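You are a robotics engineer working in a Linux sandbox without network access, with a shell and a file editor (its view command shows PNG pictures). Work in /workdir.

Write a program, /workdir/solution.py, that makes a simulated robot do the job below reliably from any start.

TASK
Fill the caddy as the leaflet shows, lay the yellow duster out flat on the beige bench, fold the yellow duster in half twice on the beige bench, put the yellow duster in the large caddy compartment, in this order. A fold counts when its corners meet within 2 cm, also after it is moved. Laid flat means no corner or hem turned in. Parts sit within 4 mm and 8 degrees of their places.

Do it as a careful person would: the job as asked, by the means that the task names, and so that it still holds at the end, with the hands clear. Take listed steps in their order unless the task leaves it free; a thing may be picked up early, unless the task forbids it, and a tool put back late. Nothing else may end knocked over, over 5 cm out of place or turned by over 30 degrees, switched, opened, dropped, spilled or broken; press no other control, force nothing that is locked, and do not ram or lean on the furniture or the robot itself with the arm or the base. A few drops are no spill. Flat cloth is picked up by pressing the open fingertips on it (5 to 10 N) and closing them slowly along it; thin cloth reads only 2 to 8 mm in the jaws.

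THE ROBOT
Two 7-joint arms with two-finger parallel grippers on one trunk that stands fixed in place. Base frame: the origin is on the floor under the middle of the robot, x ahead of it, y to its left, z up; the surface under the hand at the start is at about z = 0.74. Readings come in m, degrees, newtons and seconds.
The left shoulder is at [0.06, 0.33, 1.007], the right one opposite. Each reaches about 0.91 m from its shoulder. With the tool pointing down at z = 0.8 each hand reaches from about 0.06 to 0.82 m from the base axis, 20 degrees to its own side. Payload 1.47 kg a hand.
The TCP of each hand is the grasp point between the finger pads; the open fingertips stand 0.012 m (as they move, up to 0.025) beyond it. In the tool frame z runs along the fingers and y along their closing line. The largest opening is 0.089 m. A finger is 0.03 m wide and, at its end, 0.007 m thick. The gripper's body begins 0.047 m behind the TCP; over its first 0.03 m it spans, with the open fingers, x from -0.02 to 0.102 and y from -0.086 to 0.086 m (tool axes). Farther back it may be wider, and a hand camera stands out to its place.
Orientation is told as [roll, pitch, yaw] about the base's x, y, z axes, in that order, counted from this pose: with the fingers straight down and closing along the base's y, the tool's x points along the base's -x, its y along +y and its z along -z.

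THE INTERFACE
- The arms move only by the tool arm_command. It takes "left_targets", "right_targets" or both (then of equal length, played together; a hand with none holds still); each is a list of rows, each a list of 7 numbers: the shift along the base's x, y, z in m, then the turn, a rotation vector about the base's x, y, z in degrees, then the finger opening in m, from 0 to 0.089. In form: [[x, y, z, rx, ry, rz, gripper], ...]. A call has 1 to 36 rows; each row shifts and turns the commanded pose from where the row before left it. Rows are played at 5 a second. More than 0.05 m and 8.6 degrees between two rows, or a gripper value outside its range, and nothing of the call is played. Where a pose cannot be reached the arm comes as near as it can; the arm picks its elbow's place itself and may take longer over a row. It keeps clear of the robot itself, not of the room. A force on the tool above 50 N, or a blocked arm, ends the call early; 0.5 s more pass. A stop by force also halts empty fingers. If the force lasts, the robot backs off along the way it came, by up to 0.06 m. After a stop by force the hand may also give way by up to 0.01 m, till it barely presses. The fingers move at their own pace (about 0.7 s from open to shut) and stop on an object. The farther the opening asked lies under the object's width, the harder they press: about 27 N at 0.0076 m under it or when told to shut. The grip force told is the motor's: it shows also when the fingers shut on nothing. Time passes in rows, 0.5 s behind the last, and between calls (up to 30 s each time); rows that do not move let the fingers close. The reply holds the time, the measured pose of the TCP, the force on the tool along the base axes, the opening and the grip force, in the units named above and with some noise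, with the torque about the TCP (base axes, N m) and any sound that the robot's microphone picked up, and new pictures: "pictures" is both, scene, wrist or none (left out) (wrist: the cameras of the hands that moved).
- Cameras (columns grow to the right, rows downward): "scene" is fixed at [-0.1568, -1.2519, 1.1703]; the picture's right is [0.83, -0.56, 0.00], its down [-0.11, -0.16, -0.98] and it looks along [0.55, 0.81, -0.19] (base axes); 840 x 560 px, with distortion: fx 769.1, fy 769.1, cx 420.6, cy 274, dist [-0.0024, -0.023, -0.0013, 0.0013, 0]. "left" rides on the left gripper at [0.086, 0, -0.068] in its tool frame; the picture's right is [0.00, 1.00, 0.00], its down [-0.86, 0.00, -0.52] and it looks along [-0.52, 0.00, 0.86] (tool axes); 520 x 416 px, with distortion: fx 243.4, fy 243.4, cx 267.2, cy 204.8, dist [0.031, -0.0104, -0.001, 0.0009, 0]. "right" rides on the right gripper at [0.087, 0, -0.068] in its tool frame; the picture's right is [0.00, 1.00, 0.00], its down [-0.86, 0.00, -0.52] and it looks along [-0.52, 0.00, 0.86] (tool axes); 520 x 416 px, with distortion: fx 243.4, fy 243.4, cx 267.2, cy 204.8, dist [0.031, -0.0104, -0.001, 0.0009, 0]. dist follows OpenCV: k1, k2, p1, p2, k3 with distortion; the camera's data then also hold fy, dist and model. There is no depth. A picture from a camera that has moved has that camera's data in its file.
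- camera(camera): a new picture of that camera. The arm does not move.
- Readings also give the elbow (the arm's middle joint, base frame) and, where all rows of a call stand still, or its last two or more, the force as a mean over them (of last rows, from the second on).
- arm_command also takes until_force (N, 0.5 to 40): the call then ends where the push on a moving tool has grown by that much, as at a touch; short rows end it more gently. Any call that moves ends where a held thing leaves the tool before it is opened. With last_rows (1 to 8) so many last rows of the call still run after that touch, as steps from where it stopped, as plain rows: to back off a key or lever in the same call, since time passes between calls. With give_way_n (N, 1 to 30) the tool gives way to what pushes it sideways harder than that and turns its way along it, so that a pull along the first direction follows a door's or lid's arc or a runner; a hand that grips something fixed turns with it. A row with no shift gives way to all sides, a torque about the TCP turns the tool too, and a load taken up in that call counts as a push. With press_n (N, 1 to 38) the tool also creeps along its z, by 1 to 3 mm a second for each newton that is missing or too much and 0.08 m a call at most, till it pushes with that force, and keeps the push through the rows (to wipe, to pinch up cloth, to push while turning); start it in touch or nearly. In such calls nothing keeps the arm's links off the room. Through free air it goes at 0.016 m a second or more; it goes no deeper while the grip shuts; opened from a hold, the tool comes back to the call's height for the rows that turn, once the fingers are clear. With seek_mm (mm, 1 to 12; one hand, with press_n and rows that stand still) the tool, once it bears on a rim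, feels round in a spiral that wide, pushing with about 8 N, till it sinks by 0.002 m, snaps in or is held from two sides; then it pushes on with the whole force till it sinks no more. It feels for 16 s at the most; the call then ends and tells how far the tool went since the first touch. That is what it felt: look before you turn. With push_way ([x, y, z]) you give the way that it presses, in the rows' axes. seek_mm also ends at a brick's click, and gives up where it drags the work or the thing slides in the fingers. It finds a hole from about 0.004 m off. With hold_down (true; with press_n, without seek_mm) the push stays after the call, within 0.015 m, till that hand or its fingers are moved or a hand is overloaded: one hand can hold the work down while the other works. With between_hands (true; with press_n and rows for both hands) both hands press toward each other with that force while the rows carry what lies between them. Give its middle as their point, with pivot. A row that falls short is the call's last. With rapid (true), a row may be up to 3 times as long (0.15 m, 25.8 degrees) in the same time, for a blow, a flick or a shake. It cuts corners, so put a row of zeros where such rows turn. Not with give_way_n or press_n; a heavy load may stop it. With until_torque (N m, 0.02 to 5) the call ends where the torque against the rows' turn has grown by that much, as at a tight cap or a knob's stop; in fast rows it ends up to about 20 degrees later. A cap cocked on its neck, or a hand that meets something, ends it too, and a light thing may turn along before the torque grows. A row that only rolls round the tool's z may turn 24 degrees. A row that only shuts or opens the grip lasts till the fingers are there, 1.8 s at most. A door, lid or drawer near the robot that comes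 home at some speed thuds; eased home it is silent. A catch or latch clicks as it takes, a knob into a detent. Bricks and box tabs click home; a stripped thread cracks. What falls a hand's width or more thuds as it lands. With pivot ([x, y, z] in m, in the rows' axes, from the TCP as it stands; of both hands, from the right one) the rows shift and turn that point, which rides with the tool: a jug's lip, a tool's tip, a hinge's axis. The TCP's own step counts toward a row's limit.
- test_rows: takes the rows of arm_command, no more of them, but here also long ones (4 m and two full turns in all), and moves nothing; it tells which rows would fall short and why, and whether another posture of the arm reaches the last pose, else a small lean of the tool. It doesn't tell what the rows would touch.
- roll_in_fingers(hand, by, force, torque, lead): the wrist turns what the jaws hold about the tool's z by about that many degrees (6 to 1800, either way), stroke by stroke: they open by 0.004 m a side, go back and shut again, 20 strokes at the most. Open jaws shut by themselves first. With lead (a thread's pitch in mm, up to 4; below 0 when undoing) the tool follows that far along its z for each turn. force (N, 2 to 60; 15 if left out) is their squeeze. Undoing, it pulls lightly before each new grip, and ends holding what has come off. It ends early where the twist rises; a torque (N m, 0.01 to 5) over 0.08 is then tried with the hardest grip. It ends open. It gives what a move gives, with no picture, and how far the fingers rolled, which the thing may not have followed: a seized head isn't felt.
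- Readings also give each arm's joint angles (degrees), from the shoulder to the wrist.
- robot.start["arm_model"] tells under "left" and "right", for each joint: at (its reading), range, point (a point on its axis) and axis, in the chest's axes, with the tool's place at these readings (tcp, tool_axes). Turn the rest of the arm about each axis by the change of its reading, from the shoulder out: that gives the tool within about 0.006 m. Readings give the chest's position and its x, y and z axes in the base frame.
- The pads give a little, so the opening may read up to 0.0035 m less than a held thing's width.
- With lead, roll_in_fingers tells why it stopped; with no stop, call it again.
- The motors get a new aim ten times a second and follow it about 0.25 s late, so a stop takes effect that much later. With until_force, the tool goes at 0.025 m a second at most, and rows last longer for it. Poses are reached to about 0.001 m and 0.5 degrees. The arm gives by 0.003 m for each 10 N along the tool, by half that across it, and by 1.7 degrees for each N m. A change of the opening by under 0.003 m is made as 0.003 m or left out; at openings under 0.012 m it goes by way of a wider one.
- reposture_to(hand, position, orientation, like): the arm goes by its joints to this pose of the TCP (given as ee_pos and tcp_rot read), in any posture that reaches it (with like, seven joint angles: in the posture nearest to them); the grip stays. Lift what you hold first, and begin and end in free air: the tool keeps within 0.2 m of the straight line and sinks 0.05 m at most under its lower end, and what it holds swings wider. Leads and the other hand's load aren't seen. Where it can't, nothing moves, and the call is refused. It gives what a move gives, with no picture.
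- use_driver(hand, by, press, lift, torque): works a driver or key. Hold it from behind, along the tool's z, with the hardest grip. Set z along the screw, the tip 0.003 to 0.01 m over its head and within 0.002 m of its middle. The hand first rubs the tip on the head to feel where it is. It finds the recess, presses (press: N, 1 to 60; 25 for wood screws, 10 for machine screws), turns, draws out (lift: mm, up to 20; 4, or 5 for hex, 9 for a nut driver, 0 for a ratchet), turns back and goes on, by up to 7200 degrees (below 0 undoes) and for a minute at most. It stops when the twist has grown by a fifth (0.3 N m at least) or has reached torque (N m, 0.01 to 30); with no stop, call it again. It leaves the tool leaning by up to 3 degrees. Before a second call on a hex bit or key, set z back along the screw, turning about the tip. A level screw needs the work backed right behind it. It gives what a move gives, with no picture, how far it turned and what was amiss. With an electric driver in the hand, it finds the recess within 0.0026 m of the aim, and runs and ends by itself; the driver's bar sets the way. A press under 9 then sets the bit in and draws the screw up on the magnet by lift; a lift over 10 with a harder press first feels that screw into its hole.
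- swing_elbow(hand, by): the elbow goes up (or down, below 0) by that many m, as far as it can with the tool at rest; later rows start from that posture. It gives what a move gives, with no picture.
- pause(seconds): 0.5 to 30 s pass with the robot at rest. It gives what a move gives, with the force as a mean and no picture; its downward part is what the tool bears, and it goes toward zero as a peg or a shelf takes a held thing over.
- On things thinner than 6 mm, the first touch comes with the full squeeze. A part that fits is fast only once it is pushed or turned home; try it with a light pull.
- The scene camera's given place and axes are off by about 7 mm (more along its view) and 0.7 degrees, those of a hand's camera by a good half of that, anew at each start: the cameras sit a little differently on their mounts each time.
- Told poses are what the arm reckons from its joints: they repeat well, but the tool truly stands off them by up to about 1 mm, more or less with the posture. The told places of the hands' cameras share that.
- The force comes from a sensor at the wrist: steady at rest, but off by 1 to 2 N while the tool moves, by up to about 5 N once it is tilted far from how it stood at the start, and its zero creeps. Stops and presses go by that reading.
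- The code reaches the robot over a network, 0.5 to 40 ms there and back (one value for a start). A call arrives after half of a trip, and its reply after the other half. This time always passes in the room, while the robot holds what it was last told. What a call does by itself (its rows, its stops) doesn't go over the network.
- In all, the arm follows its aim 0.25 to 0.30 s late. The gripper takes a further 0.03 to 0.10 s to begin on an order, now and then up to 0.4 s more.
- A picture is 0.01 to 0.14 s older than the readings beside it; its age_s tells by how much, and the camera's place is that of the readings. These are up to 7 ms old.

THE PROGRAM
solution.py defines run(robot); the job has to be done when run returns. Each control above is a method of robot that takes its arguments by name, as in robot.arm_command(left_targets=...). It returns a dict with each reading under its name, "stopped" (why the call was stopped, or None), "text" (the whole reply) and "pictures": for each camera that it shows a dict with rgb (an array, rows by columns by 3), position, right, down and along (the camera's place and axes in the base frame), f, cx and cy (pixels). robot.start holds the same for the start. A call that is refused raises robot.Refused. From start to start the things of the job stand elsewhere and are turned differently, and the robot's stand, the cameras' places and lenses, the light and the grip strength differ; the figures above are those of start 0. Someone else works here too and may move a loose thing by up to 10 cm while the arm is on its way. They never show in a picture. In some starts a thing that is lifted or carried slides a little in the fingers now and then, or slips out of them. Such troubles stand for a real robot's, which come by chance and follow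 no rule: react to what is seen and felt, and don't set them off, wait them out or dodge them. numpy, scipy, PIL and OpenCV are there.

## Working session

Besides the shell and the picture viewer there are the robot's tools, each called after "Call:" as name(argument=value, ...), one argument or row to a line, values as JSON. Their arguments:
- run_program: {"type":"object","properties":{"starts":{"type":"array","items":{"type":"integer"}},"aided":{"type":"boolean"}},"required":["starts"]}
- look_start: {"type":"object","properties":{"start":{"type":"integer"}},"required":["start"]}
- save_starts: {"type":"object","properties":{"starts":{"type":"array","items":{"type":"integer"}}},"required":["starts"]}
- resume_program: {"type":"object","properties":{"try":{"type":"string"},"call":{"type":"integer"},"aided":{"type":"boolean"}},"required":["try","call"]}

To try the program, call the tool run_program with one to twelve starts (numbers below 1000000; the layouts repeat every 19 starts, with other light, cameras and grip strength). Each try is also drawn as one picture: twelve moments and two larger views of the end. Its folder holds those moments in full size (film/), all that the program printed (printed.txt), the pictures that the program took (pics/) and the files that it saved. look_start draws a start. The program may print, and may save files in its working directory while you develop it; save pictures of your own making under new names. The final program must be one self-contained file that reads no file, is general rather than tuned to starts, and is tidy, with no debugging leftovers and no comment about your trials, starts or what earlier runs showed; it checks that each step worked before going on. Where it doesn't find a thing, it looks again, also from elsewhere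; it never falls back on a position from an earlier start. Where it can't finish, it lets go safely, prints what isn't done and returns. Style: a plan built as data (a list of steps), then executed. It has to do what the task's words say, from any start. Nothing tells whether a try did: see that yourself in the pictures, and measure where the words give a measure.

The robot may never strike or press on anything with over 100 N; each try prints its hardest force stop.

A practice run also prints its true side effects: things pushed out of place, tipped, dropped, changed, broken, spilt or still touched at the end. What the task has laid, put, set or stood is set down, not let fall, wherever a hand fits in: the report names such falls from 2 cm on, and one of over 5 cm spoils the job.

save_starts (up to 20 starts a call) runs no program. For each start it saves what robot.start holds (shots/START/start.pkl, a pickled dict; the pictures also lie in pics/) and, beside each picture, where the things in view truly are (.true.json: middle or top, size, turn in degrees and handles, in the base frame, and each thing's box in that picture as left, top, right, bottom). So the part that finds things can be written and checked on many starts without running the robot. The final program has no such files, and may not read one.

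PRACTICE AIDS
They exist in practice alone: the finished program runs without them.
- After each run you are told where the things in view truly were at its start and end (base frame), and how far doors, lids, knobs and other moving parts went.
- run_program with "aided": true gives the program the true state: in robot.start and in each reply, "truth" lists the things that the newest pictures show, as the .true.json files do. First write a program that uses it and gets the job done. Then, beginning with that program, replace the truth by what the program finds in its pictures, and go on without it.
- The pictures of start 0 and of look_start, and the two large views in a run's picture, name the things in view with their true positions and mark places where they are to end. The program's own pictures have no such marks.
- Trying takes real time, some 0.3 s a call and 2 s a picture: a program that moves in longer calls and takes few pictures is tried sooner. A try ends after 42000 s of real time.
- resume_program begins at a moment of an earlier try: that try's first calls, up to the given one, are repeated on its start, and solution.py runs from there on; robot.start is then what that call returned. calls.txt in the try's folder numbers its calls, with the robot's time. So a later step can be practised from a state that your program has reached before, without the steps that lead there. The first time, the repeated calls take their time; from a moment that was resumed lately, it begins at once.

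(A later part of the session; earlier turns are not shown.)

```bash
cd /workdir && ls && wc -l src/*.py && cat src/00_head.py src/10_hands.py
```

```text
dev
pics
runs
shots
solution.py
src
src_ctx5
src_ctx6
src_ctx7
src_ctx8
src_ctx9
start0
tools
viz
   185 src/00_head.py
   239 src/10_hands.py
    97 src/20_view.py
   212 src/30_things.py
    96 src/35_fallen.py
   109 src/40_grips.py
   184 src/45_rescue.py
   219 src/50_scene.py
   307 src/60_caddy.py
   176 src/70_sheet.py
   451 src/80_duster.py
    49 src/90_plan.py
  2324 total
"""Fill a cleaning caddy, then spread, fold and stow a duster, with two arms and their hand cameras."""
import copy
import math
from dataclasses import dataclass, replace
from functools import partial
from itertools import permutations, product
from typing import Callable

import cv2
import numpy as np
from scipy import ndimage
from scipy.optimize import least_squares
from scipy.spatial import cKDTree
from scipy.spatial.transform import Rotation

LEFT, RIGHT = HANDS = ("left", "right")
SHOULDER = {LEFT: np.array([0.06, 0.33, 1.007]), RIGHT: np.array([0.06, -0.33, 1.007])}
TOOL_DOWN = np.diag([-1.0, 1.0, -1.0])
CAMERA_IN_TOOL = np.array([0.086, 0.0, -0.068])
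CAMERA_TILT = 31.0
OPEN = 0.089
AHEAD, ACROSS, UP = np.eye(3)

BENCH = 0.74
CADDY_HALF = np.array([0.103, 0.153])
CADDY_FLOOR = BENCH + 0.003
CADDY_RIM = BENCH + 0.05
CLEAR = BENCH + 0.21


class Trouble(Exception):
    """A step could not be done."""


class Lost(Trouble):
    """A part is not where it was thought to be, in the hand or on the bench."""


# ---------------------------------------------------------------- geometry

def vec(*values):
    return np.array(values, float)


def at(point, z):
    return vec(point[0], point[1], z)


def heading(degrees):
    return vec(math.cos(math.radians(degrees)), math.sin(math.radians(degrees)), 0.0)


def bearing(vector):
    return math.degrees(math.atan2(vector[1], vector[0]))


def level(vector):
    """The horizontal unit vector along the given one."""
    return at(vector, 0.0) / max(math.hypot(vector[0], vector[1]), 1e-9)


def left_of(vector):
    return vec(-vector[1], vector[0], 0.0)


def norm(vector):
    return float(np.linalg.norm(vector))


def wrap(degrees, period=360.0):
    return (degrees + period / 2) % period - period / 2


def turn(vector):
    return Rotation.from_rotvec(vector, degrees=True).as_matrix()


def tool(yaw, pitch=0.0, roll=0.0):
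    """The tool's axes; the camera is on the side opposite to the yaw's heading."""
    return Rotation.from_euler("xyz", [roll, pitch, yaw], degrees=True).as_matrix() @ TOOL_DOWN


def leaning(yaw, lean):
    return turn(at(lean, 0.0)) @ tool(yaw)


def yaw_and_lean(axes):
    back = -axes[:, 2]
    lean = level(np.cross(UP, back)) * math.degrees(math.atan2(math.hypot(back[0], back[1]), back[2]))
    return bearing(-(turn(-lean) @ axes)[:, 0]), lean


def tip_length(opening):
    """How far the fingertips stand beyond the TCP."""
    return math.sqrt(0.055 ** 2 - (opening / 2 - 0.009) ** 2) - 0.030


def box(xs, ys, zs):
    return np.array([(x, y, z) for x in xs for y in ys for z in zs], float)


def rings(*profile, count=24):
    """Points on circles about the z axis, each given by its radius and its height over the bench."""
    return np.array([heading(angle) * radius + UP * (BENCH + height)
                     for radius, height in profile for angle in np.arange(count) * 360 / count])


def gripper_blocks(opening):
    """Blocks in the tool's frame that hold the pads, fingers, knuckles and links, the body, wrist and camera."""
    pad, finger, knuckle = opening / 2 + vec(0.007, 0.012, 0.032)
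    link, tip = opening * 0.4 + 0.051, tip_length(opening)
    return np.array([[(-0.016, 0.016), (-pad, pad), (-0.02, tip)],
                     [(-0.016, 0.016), (-finger, finger), (-0.02, tip - 0.009)],
                     [(-0.016, 0.016), (-knuckle, knuckle), (-0.035, -0.01)],
                     [(-0.016, 0.016), (-link, link), (-0.1, -0.03)],
                     [(-0.03, 0.03), (-0.054, 0.054), (-0.1, -0.045)],
                     [(-0.053, 0.04), (-0.05, 0.05), (-0.2, -0.085)],
                     [(0.03, 0.108), (-0.013, 0.013), (-0.125, -0.058)]])


def finger_parts(opening):
    """The corners, in the tool's frame, of what the hand's camera sees of both fingers."""
    parts = []
    for (xs, (_, outer), zs), inner in zip(gripper_blocks(opening), vec(0.5, 0.5, 0.5, 0.25) * opening):
        parts += [box(xs, (side * inner, side * outer), zs) for side in (-1, 1)]
    return parts


def gripper_corners(place, axes, opening):
    return np.concatenate([box(*block) for block in gripper_blocks(opening)]) @ axes.T + place


def gripper_gaps(place, axes, opening, points, first_block=0):
    """Each point's distance from the gripper."""
    blocks, local = gripper_blocks(opening)[first_block:], ((points - place) @ axes)[:, None]
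    beyond = np.maximum(blocks[:, :, 0] - local, local - blocks[:, :, 1])
    return (np.linalg.norm(np.maximum(beyond, 0), axis=2) + np.minimum(beyond.max(2), 0)).min(1)


@dataclass
class Pose:
    """A place and a turn on the bench, or so much above it."""
    x: float
    y: float
    yaw: float
    lift: float = 0.0

    @property
    def centre(self):
        return vec(self.x, self.y, self.lift)

    @property
    def axes(self):
        return turn(UP * self.yaw)

    def world(self, points):
        return np.asarray(points, float) @ self.axes.T + self.centre

    def local(self, points):
        return (np.asarray(points, float) - self.centre) @ self.axes

    def then(self, inner):
        """The pose on the bench of something given in this one's frame."""
        return Pose(*self.world(inner.centre)[:2], self.yaw + inner.yaw, self.lift + inner.lift)

    def sees(self, other):
        """The other pose in this one's frame."""
        x, y, lift = self.local(other.centre)
        return Pose(x, y, wrap(other.yaw - self.yaw), lift)


@dataclass
class Lie:
    """Any place and turn of a thing: where its own point `own` is, and its axes."""
    middle: np.ndarray
    axes: np.ndarray
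    own: np.ndarray

    @property
    def centre(self):
        return at(self.middle, 0.0)

    def world(self, points):
        return (points - self.own) @ self.axes.T + self.middle


# ---------------------------------------------------------------- moving

class Arm:
    """The joints of one arm, to choose postures with the elbow upright and to foresee reach."""

    def __init__(self, hand, model, chest):
        self.hand = hand
        self.side = 1 if hand == LEFT else -1
        self.rest = np.array(model["at"], float)
        self.points = np.array([*model["point"], model["tcp"]], float) + chest
        self.spins = np.array(model["axis"], float)
        self.axes = np.array(model["tool_axes"], float).T

    def outward(self, place):
        return bearing(place - SHOULDER[self.hand])

    def forward(self, joints):
        """The joints' places and the TCP, the joints' axes, and the tool's axes."""
        points, spins, axes = self.points.copy(), self.spins.copy(), np.eye(3)
        for k, own in enumerate(turn(self.spins * (joints - self.rest)[:, None])):
            spins[k] = axes @ self.spins[k]
            axes = axes @ own
            points[k + 1] = points[k] + axes @ (self.points[k + 1] - self.points[k])
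        return points, spins, axes @ self.axes

    def solve(self, place, axes):
        """Joint angles for the pose, well within the joints' ends, or None."""
        out = self.outward(place - 0.25 * axes[:, 2])
        wrist = (yaw_and_lean(axes)[0] - out) % 360 - 180
        joints, free = vec(-self.side * out, 10, 0, 105, 0, 65, self.side * wrist), [0, 1, 3, 4, 5, 6]
        for _ in range(25):
            points, spins, now = self.forward(joints)
            error = np.concatenate([place - points[7], 0.3 * Rotation.from_matrix(axes @ now.T).as_rotvec()])
            if norm(error) < 1e-4:
                fine = joints[3] > 42 and joints[3] < 170 and joints[5] > 12 and abs(joints[6]) < 165
                return joints if fine and abs(joints[4]) < 90 else None
            slopes = np.hstack([np.cross(spins, points[7] - points[:7]), 0.3 * spins])[free].T
            change = np.degrees(np.linalg.solve(slopes.T @ slopes + 2e-5 * np.eye(6), slopes.T @ error))
            joints[free] += change * min(1.0, 25 / np.abs(change).max())
        return None

    def leftmost(self, joints):
        """How far the housings of the elbow and the wrist stand out along y."""
        points, spins, _ = self.forward(joints)
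        return max(points[k, 1] + length * spins[k, 1] + radius * math.sqrt(max(1 - spins[k, 1] ** 2, 0))
                   for k, length, radius in ((3, 0.13, 0.045), (5, 0.088, 0.035)))


@dataclass
class Aim:
    """A waypoint of one hand; what is left out stays as it is."""
    place: np.ndarray = None
    axes: np.ndarray = None
    opening: float = None


class Hands:
    """Both arms: their latest readings, their moves and their cameras."""

    def __init__(self, robot):
        self.robot = robot
        self.reading = robot.start
        self.arm = {hand: Arm(hand, robot.start["arm_model"][hand], robot.start["chest position"]) for hand in HANDS}
        self.aim = {hand: Aim(self.place(hand), self.axes(hand), OPEN) for hand in HANDS}
        self.mount = {hand: np.zeros(6) for hand in HANDS}
        self.wall = SHOULDER[LEFT][1] + 0.2

    def place(self, hand):
        return np.array(self.reading[hand + "_ee_pos"], float)

    def axes(self, hand):
        roll, pitch, yaw = self.reading[hand + "_tcp_rot"]
        return tool(yaw, pitch, roll)

    def force(self, hand):
        return np.array(self.reading.get(hand + "_mean force", self.reading[hand + "_wrist_force"]), float)

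    def width(self, hand):
        return self.reading[hand + "_grip_width"]

    def squeeze(self, hand):
        return self.reading[hand + "_grip_force"]

    def joints(self, hand):
        return np.array(self.reading[hand + "_joint angles"], float)

    def plan(self, paths, step, spin):
        """Rows along the waypoints. The wrist turns the way that keeps the camera from facing its shoulder."""
        rows, state = {hand: [] for hand in paths}, {}
        for hand in paths:
            yaw, lean = yaw_and_lean(self.aim[hand].axes)
            wound = self.arm[hand].outward(self.place(hand)) + 180 + self.arm[hand].side * self.joints(hand)[6]
            state[hand] = (self.aim[hand].place, wound + wrap(yaw - wound), lean, self.aim[hand].opening)
        for aims in zip(*paths.values()):
            before, count = dict(state), 1
            for hand, aim in zip(paths, aims):
                place, yaw, lean, opening = state[hand]
                place = place if aim.place is None else aim.place
                if aim.axes is not None:
                    (yaw, lean), out = yaw_and_lean(aim.axes), self.arm[hand].outward(place)
                    yaw = out + (yaw - out) % 360
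                state[hand] = (place, yaw, lean, opening if aim.opening is None else aim.opening)
                angle = math.hypot(yaw - before[hand][1], norm(lean - before[hand][2]))
                count = max(count, math.ceil(max(norm(place - before[hand][0]) / step, angle / spin) - 1e-6))
            for hand in paths:
                (start, yaw0, lean0, _), (place, yaw, lean, opening) = before[hand], state[hand]
                stages = [leaning(yaw0 + (yaw - yaw0) * k, lean0 + (lean - lean0) * k)
                          for k in np.linspace(0, 1, count + 1)]
                for last, following in zip(stages, stages[1:]):
                    twist = Rotation.from_matrix(following @ last.T).as_rotvec(degrees=True)
                    rows[hand].append([float(value) for value in (*(place - start) / count, *twist, opening)])
        return rows

    def note_aim(self, hand, place, axes, opening):
        """Keeps track of the commanded pose, from which rows count; the readings take out its drift."""
        shift, twist = self.place(hand) - place, Rotation.from_matrix(self.axes(hand) @ axes.T).as_rotvec(degrees=True)
        trust = 1.0 if norm(shift) > 0.002 or norm(twist) > 1.0 else 0.3
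        self.aim[hand] = Aim(place + trust * shift, turn(trust * twist) @ axes, opening)

    def play(self, rows, **options):
        """Plays the rows; tells whether all of them were played."""
        for first in range(0, len(next(iter(rows.values()))), 36):
            parts = {hand: its_rows[first:first + 36] for hand, its_rows in rows.items()}
            self.reading = self.robot.arm_command(**{hand + "_targets": parts[hand] for hand in parts}, **options)
            for hand, part in parts.items():
                passed = [(self.aim[hand].place, self.aim[hand].axes)]
                for row in np.repeat(part, 10, 0) / 10:
                    passed.append((passed[-1][0] + row[:3], turn(row[3:6]) @ passed[-1][1]))
                if self.reading["stopped"]:
                    passed.sort(key=lambda pose: -norm(pose[0] - self.place(hand)))
                self.note_aim(hand, *passed[-1], part[-1][6])
            if self.reading["stopped"] or "out of reach" in self.reading["text"]:
                return False
        return True

    def move(self, paths, step=0.04, spin=8.0, **options):
        return self.play(self.plan(paths, step, spin), **options)

    def go(self, hand, *aims, **options):
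        return self.move({hand: aims}, **options)

    def shift(self, hand, offset, **options):
        return self.go(hand, Aim(self.aim[hand].place + offset), **options)

    def wait(self, hands, rows=2):
        return self.move({hand: [Aim()] * rows for hand in hands})

    def grip(self, hands, opening, rows=3):
        return self.move({hand: [Aim(opening=opening)] * rows for hand in hands})

    def wall_gap(self, hand, joints, opening):
        points, _, axes = self.arm[hand].forward(joints)
        return self.wall - max(self.arm[hand].leftmost(joints), gripper_corners(points[7], axes, opening)[:, 1].max())

    def posture(self, hand, place, axes, opening=OPEN):
        """Joint angles for the pose that keep the arm off the side wall, or None."""
        joints = self.arm[hand].solve(place, axes)
        return joints if joints is not None and self.wall_gap(hand, joints, opening) > 0 else None

    def route(self, hand, start, goal, opening):
        """The postures to pass between two; near the side wall the arm first swings away from it."""
        for swing in range(0, 50, 5):
            legs = [joints + vec(swing, 0, 0, 0, 0, 0, 0) for joints in (start, goal)]
            if all(self.wall_gap(hand, between, opening) > 0 for between in np.linspace(*legs, 14)[1:-1]):
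                break
        return [start, *legs, goal] if swing else [start, goal]

    def travel(self, hand, place, axes):
        """A long way through free air, by the joints; tells whether nothing stopped it."""
        goal = self.arm[hand].solve(place, axes)
        if goal is None:
            raise Trouble(f"the {hand} hand cannot reach {np.round(place, 2)}")
        for joints in self.route(hand, self.joints(hand), goal, self.aim[hand].opening)[1:]:
            points, _, its_axes = self.arm[hand].forward(joints)
            angles = Rotation.from_matrix(its_axes @ TOOL_DOWN).as_euler("xyz", degrees=True)
            try:
                self.reading = self.robot.reposture_to(hand=hand, position=points[7].tolist(),
                                                       orientation=angles.tolist(), like=joints.tolist())
                self.note_aim(hand, points[7], its_axes, self.aim[hand].opening)
            except self.robot.Refused:
                self.go(hand, Aim(points[7], its_axes))
            if self.reading["stopped"]:
                return False
        return True

    def rise(self, hand, z=CLEAR):
        """Goes up to the height; where the arm is too short for that, it draws in on the way."""
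        place, path = self.aim[hand].place, []
        for height in np.arange(z, place[2] + 0.004, -0.03)[::-1]:
            for _ in range(3):
                if self.arm[hand].solve(at(place, height), self.axes(hand)) is None and norm(place[:2]) > 0.6:
                    place = place + 0.01 * level(SHOULDER[hand] - place)
            path.append(Aim(at(place, height)))
        return not path or self.go(hand, *path)

    def come_down_to(self, hand, place, axes):
        """Travels at a clear height to above the pose, or as near to that as the arm reaches, and goes down to it."""
        over = at(place, max(place[2], CLEAR + 0.1 * (1 + axes[2, 2])))
        for _ in range(10):
            if self.arm[hand].solve(over, axes) is None:
                over = over + 0.01 * level(SHOULDER[hand] - place)
        self.rise(hand)
        return self.travel(hand, over, axes) and (norm(over - place) < 0.001 or self.go(hand, Aim(place, axes)))

    def holds(self, hand):
        return self.width(hand) > 0.0015 and self.squeeze(hand) > 1.2

    def let_go(self, hand):
        """Sets down what the hand may hold, right under it, and opens it."""
        if self.holds(hand):
            self.go(hand, Aim(at(self.aim[hand].place, BENCH + 0.03)), step=0.004, until_force=3.0)
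            self.grip([hand], min(self.width(hand) + 0.025, OPEN))

    def park(self, hand):
        self.rise(hand)
        self.travel(hand, SHOULDER[hand] + vec(0.33, -0.2 * (hand == RIGHT), 0.05), tool(180.0))

    def look(self, hand):
        fingers = [part @ self.axes(hand).T + self.place(hand) for part in finger_parts(self.width(hand))]
        return View(self.robot.camera(camera=hand)["pictures"][hand], self.mount[hand], fingers)

    def look_from(self, hand, place, axes):
        """A picture taken at rest with the tool at that pose."""
        self.rise(hand)
        self.travel(hand, place, axes)
        self.wait([hand], 1)
        return self.look(hand)

    def look_at(self, hand, target, yaw, slant, distance):
        """A picture of the target along about that heading and that far from straight down; None if out of reach."""
        for change, its_slant in product((0, 15, -15, 30, -30), np.radians((slant, slant - 8))):
            sight = heading(yaw + change) * math.sin(its_slant) - UP * math.cos(its_slant)
            axes = tool(yaw + change, max(CAMERA_TILT - 8 - slant, 0))
            place = target - distance * sight - axes @ CAMERA_IN_TOOL
            place = place - sight * max(CLEAR - place[2], 0) / -sight[2]
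            if self.posture(hand, place, axes) is not None:
                return self.look_from(hand, place, axes)
        return None
```

```bash
cd /workdir && cat src/2*.py src/30_things.py
```

```text
# ---------------------------------------------------------------- pictures

class View:
    """A hand camera's picture; `mount` corrects the camera's told place (3 in m) and axes (3 in degrees)."""

    def __init__(self, picture, mount, fingers):
        self.picture = picture
        self.mount = mount
        self.rgb = np.asarray(picture["rgb"], np.float32)
        self.focal = vec(picture["f"], picture.get("fy", picture["f"]))
        self.middle = vec(picture["cx"], picture["cy"])
        self.dist = np.asarray(picture.get("dist", np.zeros(5)), float)
        self.size = vec(self.rgb.shape[1], self.rgb.shape[0])
        self.smooth = cv2.GaussianBlur(self.rgb, (0, 0), 0.8)
        self.light = self.smooth.mean(2)
        self.fingers = fingers
        self.blank([])

    def frame(self, mount=None):
        mount = self.mount if mount is None else mount
        axes = np.column_stack([self.picture[key] for key in ("right", "down", "along")])
        return self.picture["position"] + axes @ mount[:3], axes @ turn(mount[3:])

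    @property
    def eye(self):
        return self.frame()[0]

    def project(self, points, mount=None):
        eye, axes = self.frame(mount)
        seen = (np.asarray(points) - eye) @ axes
        depth = np.maximum(seen[..., 2], 1e-3)
        x, y = np.clip(seen[..., 0] / depth, -2, 2), np.clip(seen[..., 1] / depth, -2, 2)
        k1, k2, p1, p2, k3 = self.dist
        r2 = np.minimum(x * x + y * y, 3.0)
        gain = 1 + r2 * (k1 + r2 * (k2 + r2 * k3))
        bent = np.stack([x * gain + 2 * p1 * x * y + p2 * (r2 + 2 * x * x),
                         y * gain + 2 * p2 * x * y + p1 * (r2 + 2 * y * y)], -1)
        return bent * self.focal + self.middle

    def rays(self, pixels):
        matrix = np.array([[self.focal[0], 0, self.middle[0]], [0, self.focal[1], self.middle[1]], [0, 0, 1]])
        flat = cv2.undistortPoints(np.asarray(pixels, float).reshape(-1, 1, 2), matrix, self.dist)[:, 0]
        return np.column_stack([flat, np.ones(len(flat))]) @ self.frame()[1].T

    def on_level(self, pixels, z):
        rays, eye = self.rays(pixels), self.eye
        return eye + rays * ((z - eye[2]) / np.minimum(rays[:, 2], -1e-3))[:, None]

    def silhouette(self, bodies, margin):
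        """The pixels that the bodies, each given by its points, cover or come near."""
        image = np.zeros(self.light.shape, np.uint8)
        for points in bodies:
            hull = cv2.convexHull(np.rint(self.project(points)).astype(np.int32))
            cv2.fillConvexPoly(image, hull, 1)
            cv2.polylines(image, [hull], True, 1, 2 * margin)
        return image > 0

    def blank(self, bodies):
        """Marks the gripper and the bodies as hiding what lies behind them."""
        self.clear = ~(self.silhouette(self.fingers, 7) | self.silhouette(bodies, 3))
        self.clear[int(0.89 * self.size[1]):] = False
        return self

    def without(self, bodies):
        return copy.copy(self).blank(bodies)

    def shows(self, pixels):
        """Which pixels lie in the picture, off the gripper and off what is blanked out."""
        return np.all((pixels >= 1) & (pixels <= self.size - 2), -1) & (self.sample(self.clear, pixels) > 0.5)

    def share(self, colour):
        """For each pixel, from 0 to 1, how surely it has the colour."""
        return np.clip((self.smooth @ colour / (self.light + 12) - 0.1) / 0.14, 0, 1)

    def sample(self, image, pixels):
        flat = np.asarray(pixels, np.float32).reshape(-1, 2)
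        padded = np.concatenate([flat, np.zeros((-len(flat) % 1000, 2), np.float32)]).reshape(-1, 1000, 2)
        values = cv2.remap(np.asarray(image, np.float32), padded, None, cv2.INTER_LINEAR)
        return values.reshape(-1, *image.shape[2:])[:len(flat)].reshape(*pixels.shape[:-1], *image.shape[2:])


def grid(centre, half, step, z):
    """Points on a level, indexed by x, then y."""
    xs = centre[0] + np.arange(-round(half[0] / step), round(half[0] / step) + 1) * step
    ys = centre[1] + np.arange(-round(half[1] / step), round(half[1] / step) + 1) * step
    x, y = np.meshgrid(xs, ys, indexing="ij")
    return np.stack([x, y, np.full_like(x, z)], -1)


def peak(profiles):
    """Where each row of values is highest, between the samples, and how high."""
    rows = np.arange(len(profiles))
    best = np.clip(np.argmax(profiles, 1), 1, profiles.shape[1] - 2)
    low, top, high = (profiles[rows, best + k] for k in (-1, 0, 1))
    return best + np.clip((low - high) / np.minimum(2 * (low + high - 2 * top), -1e-6), -1, 1), top


# ---------------------------------------------------------------- rigid things

TEAL, PINK, BLUE = vec(-1, 0.8, 0.2), vec(0.5, -1, 0.5), vec(-0.2, -0.8, 1)
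BRIGHT = vec(0.5, 0.0, 0.5)
DIVIDER_TOP, RACK_TOP = CADDY_FLOOR + 0.044, BENCH + 0.014


@dataclass(eq=False)
class Shape:
    """How a thing looks and what room it takes, in its own frame: x to its back, z as on the bench."""
    colour: np.ndarray
    outline: np.ndarray
    loops: np.ndarray
    white: Callable = None
    round: bool = False

    def __post_init__(self):
        self.body = self.loops.reshape(-1, 3)
        self.foot, self.top = self.body[:, 2].min(), self.body[:, 2].max()
        self.middle = UP * (self.foot + self.top) / 2

    def skin(self):
        """The middles of small patches all over the surface, and their outward normals as long as their areas."""
        foot, top = ([loop * (scale, scale, 1) for scale in (0.0, 0.4, 0.7)] for loop in self.loops[[0, -1]])
        loops = np.array([*foot, *self.loops, *top[::-1]])
        ahead = np.roll(loops, -1, 1)
        middles = (loops[:-1] + loops[1:] + ahead[:-1] + ahead[1:]) / 4
        return middles.reshape(-1, 3), np.cross(ahead[:-1] - loops[1:], ahead[1:] - loops[:-1]).reshape(-1, 3) / 2


def walls(half_x, half_y, foot, top, step=0.008):
    """Loops of points round an upright box, from its foot to its top."""
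    corners = np.array([(1, 1), (-1, 1), (-1, -1), (1, -1), (1, 1)]) * (half_x, half_y)
    loop = np.concatenate([np.linspace(start, end, math.ceil(norm(end - start) / step), endpoint=False)
                           for start, end in zip(corners, corners[1:])])
    return np.array([[at(point, z) for point in loop] for z in np.linspace(foot, top, int((top - foot) / step) + 2)])


def divider(length):
    return Shape(BRIGHT, box((-0.0015, 0.0015), (-length / 2, length / 2), [DIVIDER_TOP]),
                 walls(0.0015, length / 2, CADDY_FLOOR, DIVIDER_TOP), lambda x, z: z > 0)


def bottle(colour, outline, white, *profile):
    heights = np.linspace(0, profile[-1][1], 20)
    radii = np.interp(heights, *np.transpose(profile)[::-1])
    return Shape(colour, outline, rings(*zip(radii, heights), count=16).reshape(20, 16, 3), white, round=True)


CADDY = Shape(TEAL, box(*np.outer(CADDY_HALF, (-1, 1)), (BENCH, CADDY_RIM)),
              walls(*CADDY_HALF, BENCH, CADDY_RIM, 0.012))
LONG_DIVIDER, SHORT_DIVIDER = divider(0.199), divider(0.097)
SPONGE = Shape(PINK, box((-0.015, 0.008), (-0.042, 0.042), [BENCH + 0.06]), walls(0.015, 0.042, BENCH, BENCH + 0.06),
               lambda x, z: x > 0.008)
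CREAM = bottle(PINK, rings((0.014, 0.113), (0.014, 0.133)), lambda x, z: z < BENCH + 0.113,
               (0.025, 0.083), (0.014, 0.113), (0.014, 0.134), (0.004, 0.142))
SPRAY = bottle(BLUE, rings((0.023, 0.087), (0.023, 0.098), (0.013, 0.115)), lambda x, z: z > BENCH + 0.115,
               (0.023, 0.098), (0.0135, 0.115), (0.0135, 0.134), (0.008, 0.136), (0.008, 0.152))
RIBS = np.concatenate([box((-0.039, -0.029, 0.029, 0.039), (-0.145, -0.056, -0.05), BENCH + vec(0.012, 0.024)),
                       box((-0.095, 0.095), (-0.051, -0.041), BENCH + vec(0.012, 0.024, 0.035, 0.046))])
RACK_PLACES = (Pose(-0.0175, 0, 0), Pose(0.0175, -0.066, 0), Pose(0.0175, 0.066, 0))
RACK_BODY = grid((0, 0), (0.035, 0.125), 0.005, RACK_TOP)[::2, ::2].reshape(-1, 3)
RACK_FROM_EDGE, RACK_FROM_END = 0.1315, 0.265
LEAFLET = np.array([(0.27 + 0.7 * height, y, BENCH + height)
                    for height in np.arange(0, 0.27, 0.015) for y in np.arange(-0.24, 0.241, 0.015)])


def level_map(views, image_of, points):
    """The mean over the views of an image's values at the points, and how many views show each point."""
    total, count = np.zeros(points.shape[:-1]), np.zeros(points.shape[:-1])
    for view in views:
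        pixels = view.project(points)
        shown = view.shows(pixels)
        total += shown * view.sample(image_of(view), pixels)
        count += shown
    return total / np.maximum(count, 1), count


def best_match(evidence, points, inside, reach, halo, yaws):
    """The pose at which a pattern covers most evidence and its halo least, with a score of up to 1."""
    step = points[1, 0, 0] - points[0, 0, 0]
    spots, best = grid((0, 0), (reach + halo,) * 2, step, 0.0), (-1.0, None)
    for yaw in yaws:
        local = Pose(0, 0, yaw).local(spots)
        pattern = inside(local[..., 0], local[..., 1])
        around = ~pattern & (ndimage.distance_transform_edt(~pattern) * step <= halo)
        kernel = pattern / pattern.sum() - 0.7 * around / around.sum()
        score = cv2.filter2D(evidence.astype(np.float32), -1, kernel, borderType=cv2.BORDER_CONSTANT)
        index = np.unravel_index(np.argmax(score), score.shape)
        best = max(best, (float(score[index]), Pose(*points[index][:2], yaw)), key=lambda match: match[0])
    return best


def search(shape, views, centre, half):
    """The rough pose of a coloured thing: where the views agree on its colour at the height of its widest part."""
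    z, step, inside, reach, yaws = {
        CADDY: (CADDY_RIM, 0.004, lambda x, y: (abs(x) < CADDY_HALF[0]) & (abs(y) < CADDY_HALF[1]), 0.19,
                range(-40, 41, 2)),
        SPONGE: (SPONGE.top, 0.002, lambda x, y: (abs(x + 0.0035) < 0.0115) & (abs(y) < 0.042), 0.046,
                 range(-90, 90, 5)),
        CREAM: (BENCH + 0.13, 0.002, lambda x, y: np.hypot(x, y) < 0.014, 0.016, [0]),
        SPRAY: (BENCH + 0.098, 0.002, lambda x, y: np.hypot(x, y) < 0.023, 0.025, [0]),
    }[shape]
    points = grid(centre, half, step, z)
    mean, count = level_map(views, lambda view: view.share(shape.colour), points)
    evidence = (1.5 * mean ** 2 - 0.5) * np.minimum(count / min(len(views), 2), 1)
    score, pose = best_match(evidence, points, inside, reach, 0.012, yaws)
    return pose if score > 0.25 else None


def search_rack(views, centre, half):
    """The rough pose of the rack, by the bright top edges of its three dividers."""
    points = grid(centre, half, 0.0015, DIVIDER_TOP)
    mean, _ = level_map(views, lambda view: np.log(view.smooth @ BRIGHT + 10), points)
    ridge = np.clip(mean - np.maximum(np.roll(mean, 3, 0), np.roll(mean, -3, 0)), 0, 0.3) / 0.3

    def inside(x, y):
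        return np.any([(abs(x - place.x) < 0.0015) & (abs(y - place.y) < length / 2)
                       for place, length in zip(RACK_PLACES, (0.199, 0.097, 0.097))], 0)

    score, pose = best_match(ridge, points, inside, 0.12, 0.005, np.arange(-6, 6.1, 1.0))
    return pose if score > 0.12 else None


def find_edges(view, shape, pose, reach):
    """Along the shape's outline: its points, the nearest edges of its colour, their normals, and the points tried."""
    seen = pose.world(shape.outline) - view.eye
    hull = shape.outline[cv2.convexHull(np.float32(seen[:, :2] / -seen[:, 2:]), returnPoints=False)[:, 0]]
    points, along = [], []
    for start, end in zip(hull, np.roll(hull, -1, 0)):
        count = max(round(norm(end - start) / 0.003), 1)
        points += [start + (end - start) * (k + 0.5) / count for k in range(count)]
        along += [(end - start) / norm(end - start)] * count
    points = np.array(points)
    pixels = view.project(pose.world(points))
    tangents = view.project(pose.world(points + np.array(along) * 0.001)) - pixels
    tangents /= np.linalg.norm(tangents, axis=1, keepdims=True) + 1e-9
    normals = tangents[:, ::-1] * (-1, 1)
    offsets = np.arange(-reach - 2.5, reach + 2.6, 0.5)
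    strips = (pixels[:, None, None] + normals[:, None, None] * offsets[:, None, None]
              + tangents[:, None, None] * np.arange(-1.0, 1.1)[:, None])
    tried = view.shows(strips).all((1, 2))
    colours = view.sample(view.rgb, strips).mean(2)
    drop = -ndimage.gaussian_filter1d(colours @ shape.colour, 1.5, axis=1, order=1)[:, 5:-5]
    index, height = peak(drop)
    found = tried & (height > 0.017 * (colours.mean((1, 2)) + 20)) & (index > 0.5) & (index < drop.shape[1] - 1.5)
    edges = pixels + normals * (offsets[5] + index / 2)[:, None]
    return points[found], edges[found], normals[found], int(tried.sum())


def fit_outline(shape, views, pose, reach=8, slack=None, lifted=False):
    """Refines a pose on the edges in the views and tells which share of the outline bears it out.

    With `slack` (m, degrees) the views' camera mount is refined too, by about that much; with `lifted`, the height."""
    start = views[0].mount.copy()
    spread = np.repeat(slack, 3) if slack else np.ones(0)
    state = np.concatenate([[pose.x, pose.y, pose.yaw, pose.lift, 0.0], np.zeros(len(spread))])
    guess, unit = state.copy(), np.concatenate([[0.001, 0.001, 0.5, 0.001, 0.2], spread])
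    doubt = np.concatenate([[0.02, 0.02, 0.01 if shape.round else 10.0, 0.01 if lifted else 1e-6, 0.3], spread])

    def misses(values):
        mount = start + values[5:] if slack else start
        return np.concatenate([((view.project(Pose(*values[:4]).world(points), mount) - edges) * normals).sum(1)
                               + values[4] for view, (points, edges, normals, _) in zip(views, found)])

    def cost(values):
        return np.concatenate([misses(values) * weights, (values - guess) / doubt])

    for its_reach in (reach, (reach + 2) / 2, 2, 2):
        found = [find_edges(view, shape, Pose(*state[:4]), its_reach) for view in views]
        if sum(len(points) for points, *_ in found) < 8:
            return pose, 0.0
        for width in (its_reach, its_reach / 2, its_reach / 4):
            weights = 1 / np.sqrt(1 + (misses(state) / width) ** 2)
            state = least_squares(cost, state, x_scale=unit, max_nfev=6).x
        if slack:
            views[0].mount[:] = start + state[5:]
    return Pose(*state[:4]), float((np.abs(misses(state)) < 1.2).sum() / sum(tried for *_, tried in found))


def white_side_back(views, pose):
    """The sponge's pose, turned half round if its white layer lies on the other side of the pink."""
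    turned = pose.then(Pose(-0.007, 0, 180))
    strip = box((0.0105, 0.0125), np.linspace(-0.035, 0.035, 15), [SPONGE.top])
    return max(pose, turned, key=lambda one: level_map(views, lambda view: view.rgb.min(2), one.world(strip))[0].mean())


def label_yaw(shape, views, pose):
    """The bottle's yaw by the side edges of its label, which is at the front, and how well they show."""
    half, colour = (60, -BLUE + vec(0.5, -0.5, 0)) if shape is SPRAY else (53, PINK)
    steps = np.arange(1.0, 25.0, 1.5)
    angles = np.outer((-1, 1), (half,))[:, None] + np.outer((1, -1), steps)[:, None] * vec(1, -1)[:, None]
    out = -np.stack([np.cos(np.radians(angles)), np.sin(np.radians(angles)), 0 * angles], -1)
    radius = 0.023 if shape is SPRAY else (abs(out / (0.023, 0.025, 1)) ** 3.2).sum(-1, keepdims=True) ** (-1 / 3.2)
    surface = (out * radius)[..., None, :] + UP * (BENCH + np.linspace(0.052, 0.074, 6))[:, None]
    yaws = np.arange(-180.0, 180.0)
    turns = turn(np.outer(yaws, UP))
    points, normals = (np.einsum("yij,...j->y...i", turns, own) for own in (surface, out))
    points += pose.centre
    scores, weights = np.zeros(360), np.zeros(360)
    for view in views:
        pixels, sight = view.project(points), view.eye - points[..., 0, :]
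        distance = np.linalg.norm(sight, axis=-1)
        facing = (sight * normals).sum(-1) / distance
        weight = np.clip(facing - 0.15, 0, 0.4) * view.shows(pixels).all(-1) * np.minimum(0.3 / distance, 1)
        weight = weight.min(2) * np.exp(-steps / 10)
        tint = view.sample(view.smooth @ colour / (view.light + 12), pixels).mean(-1)
        scores += ((tint[:, :, 0] - tint[:, :, 1]) * weight).sum((1, 2))
        weights += weight.sum((1, 2))
    best = int(np.argmax(scores))
    return yaws[best], scores[best]
```

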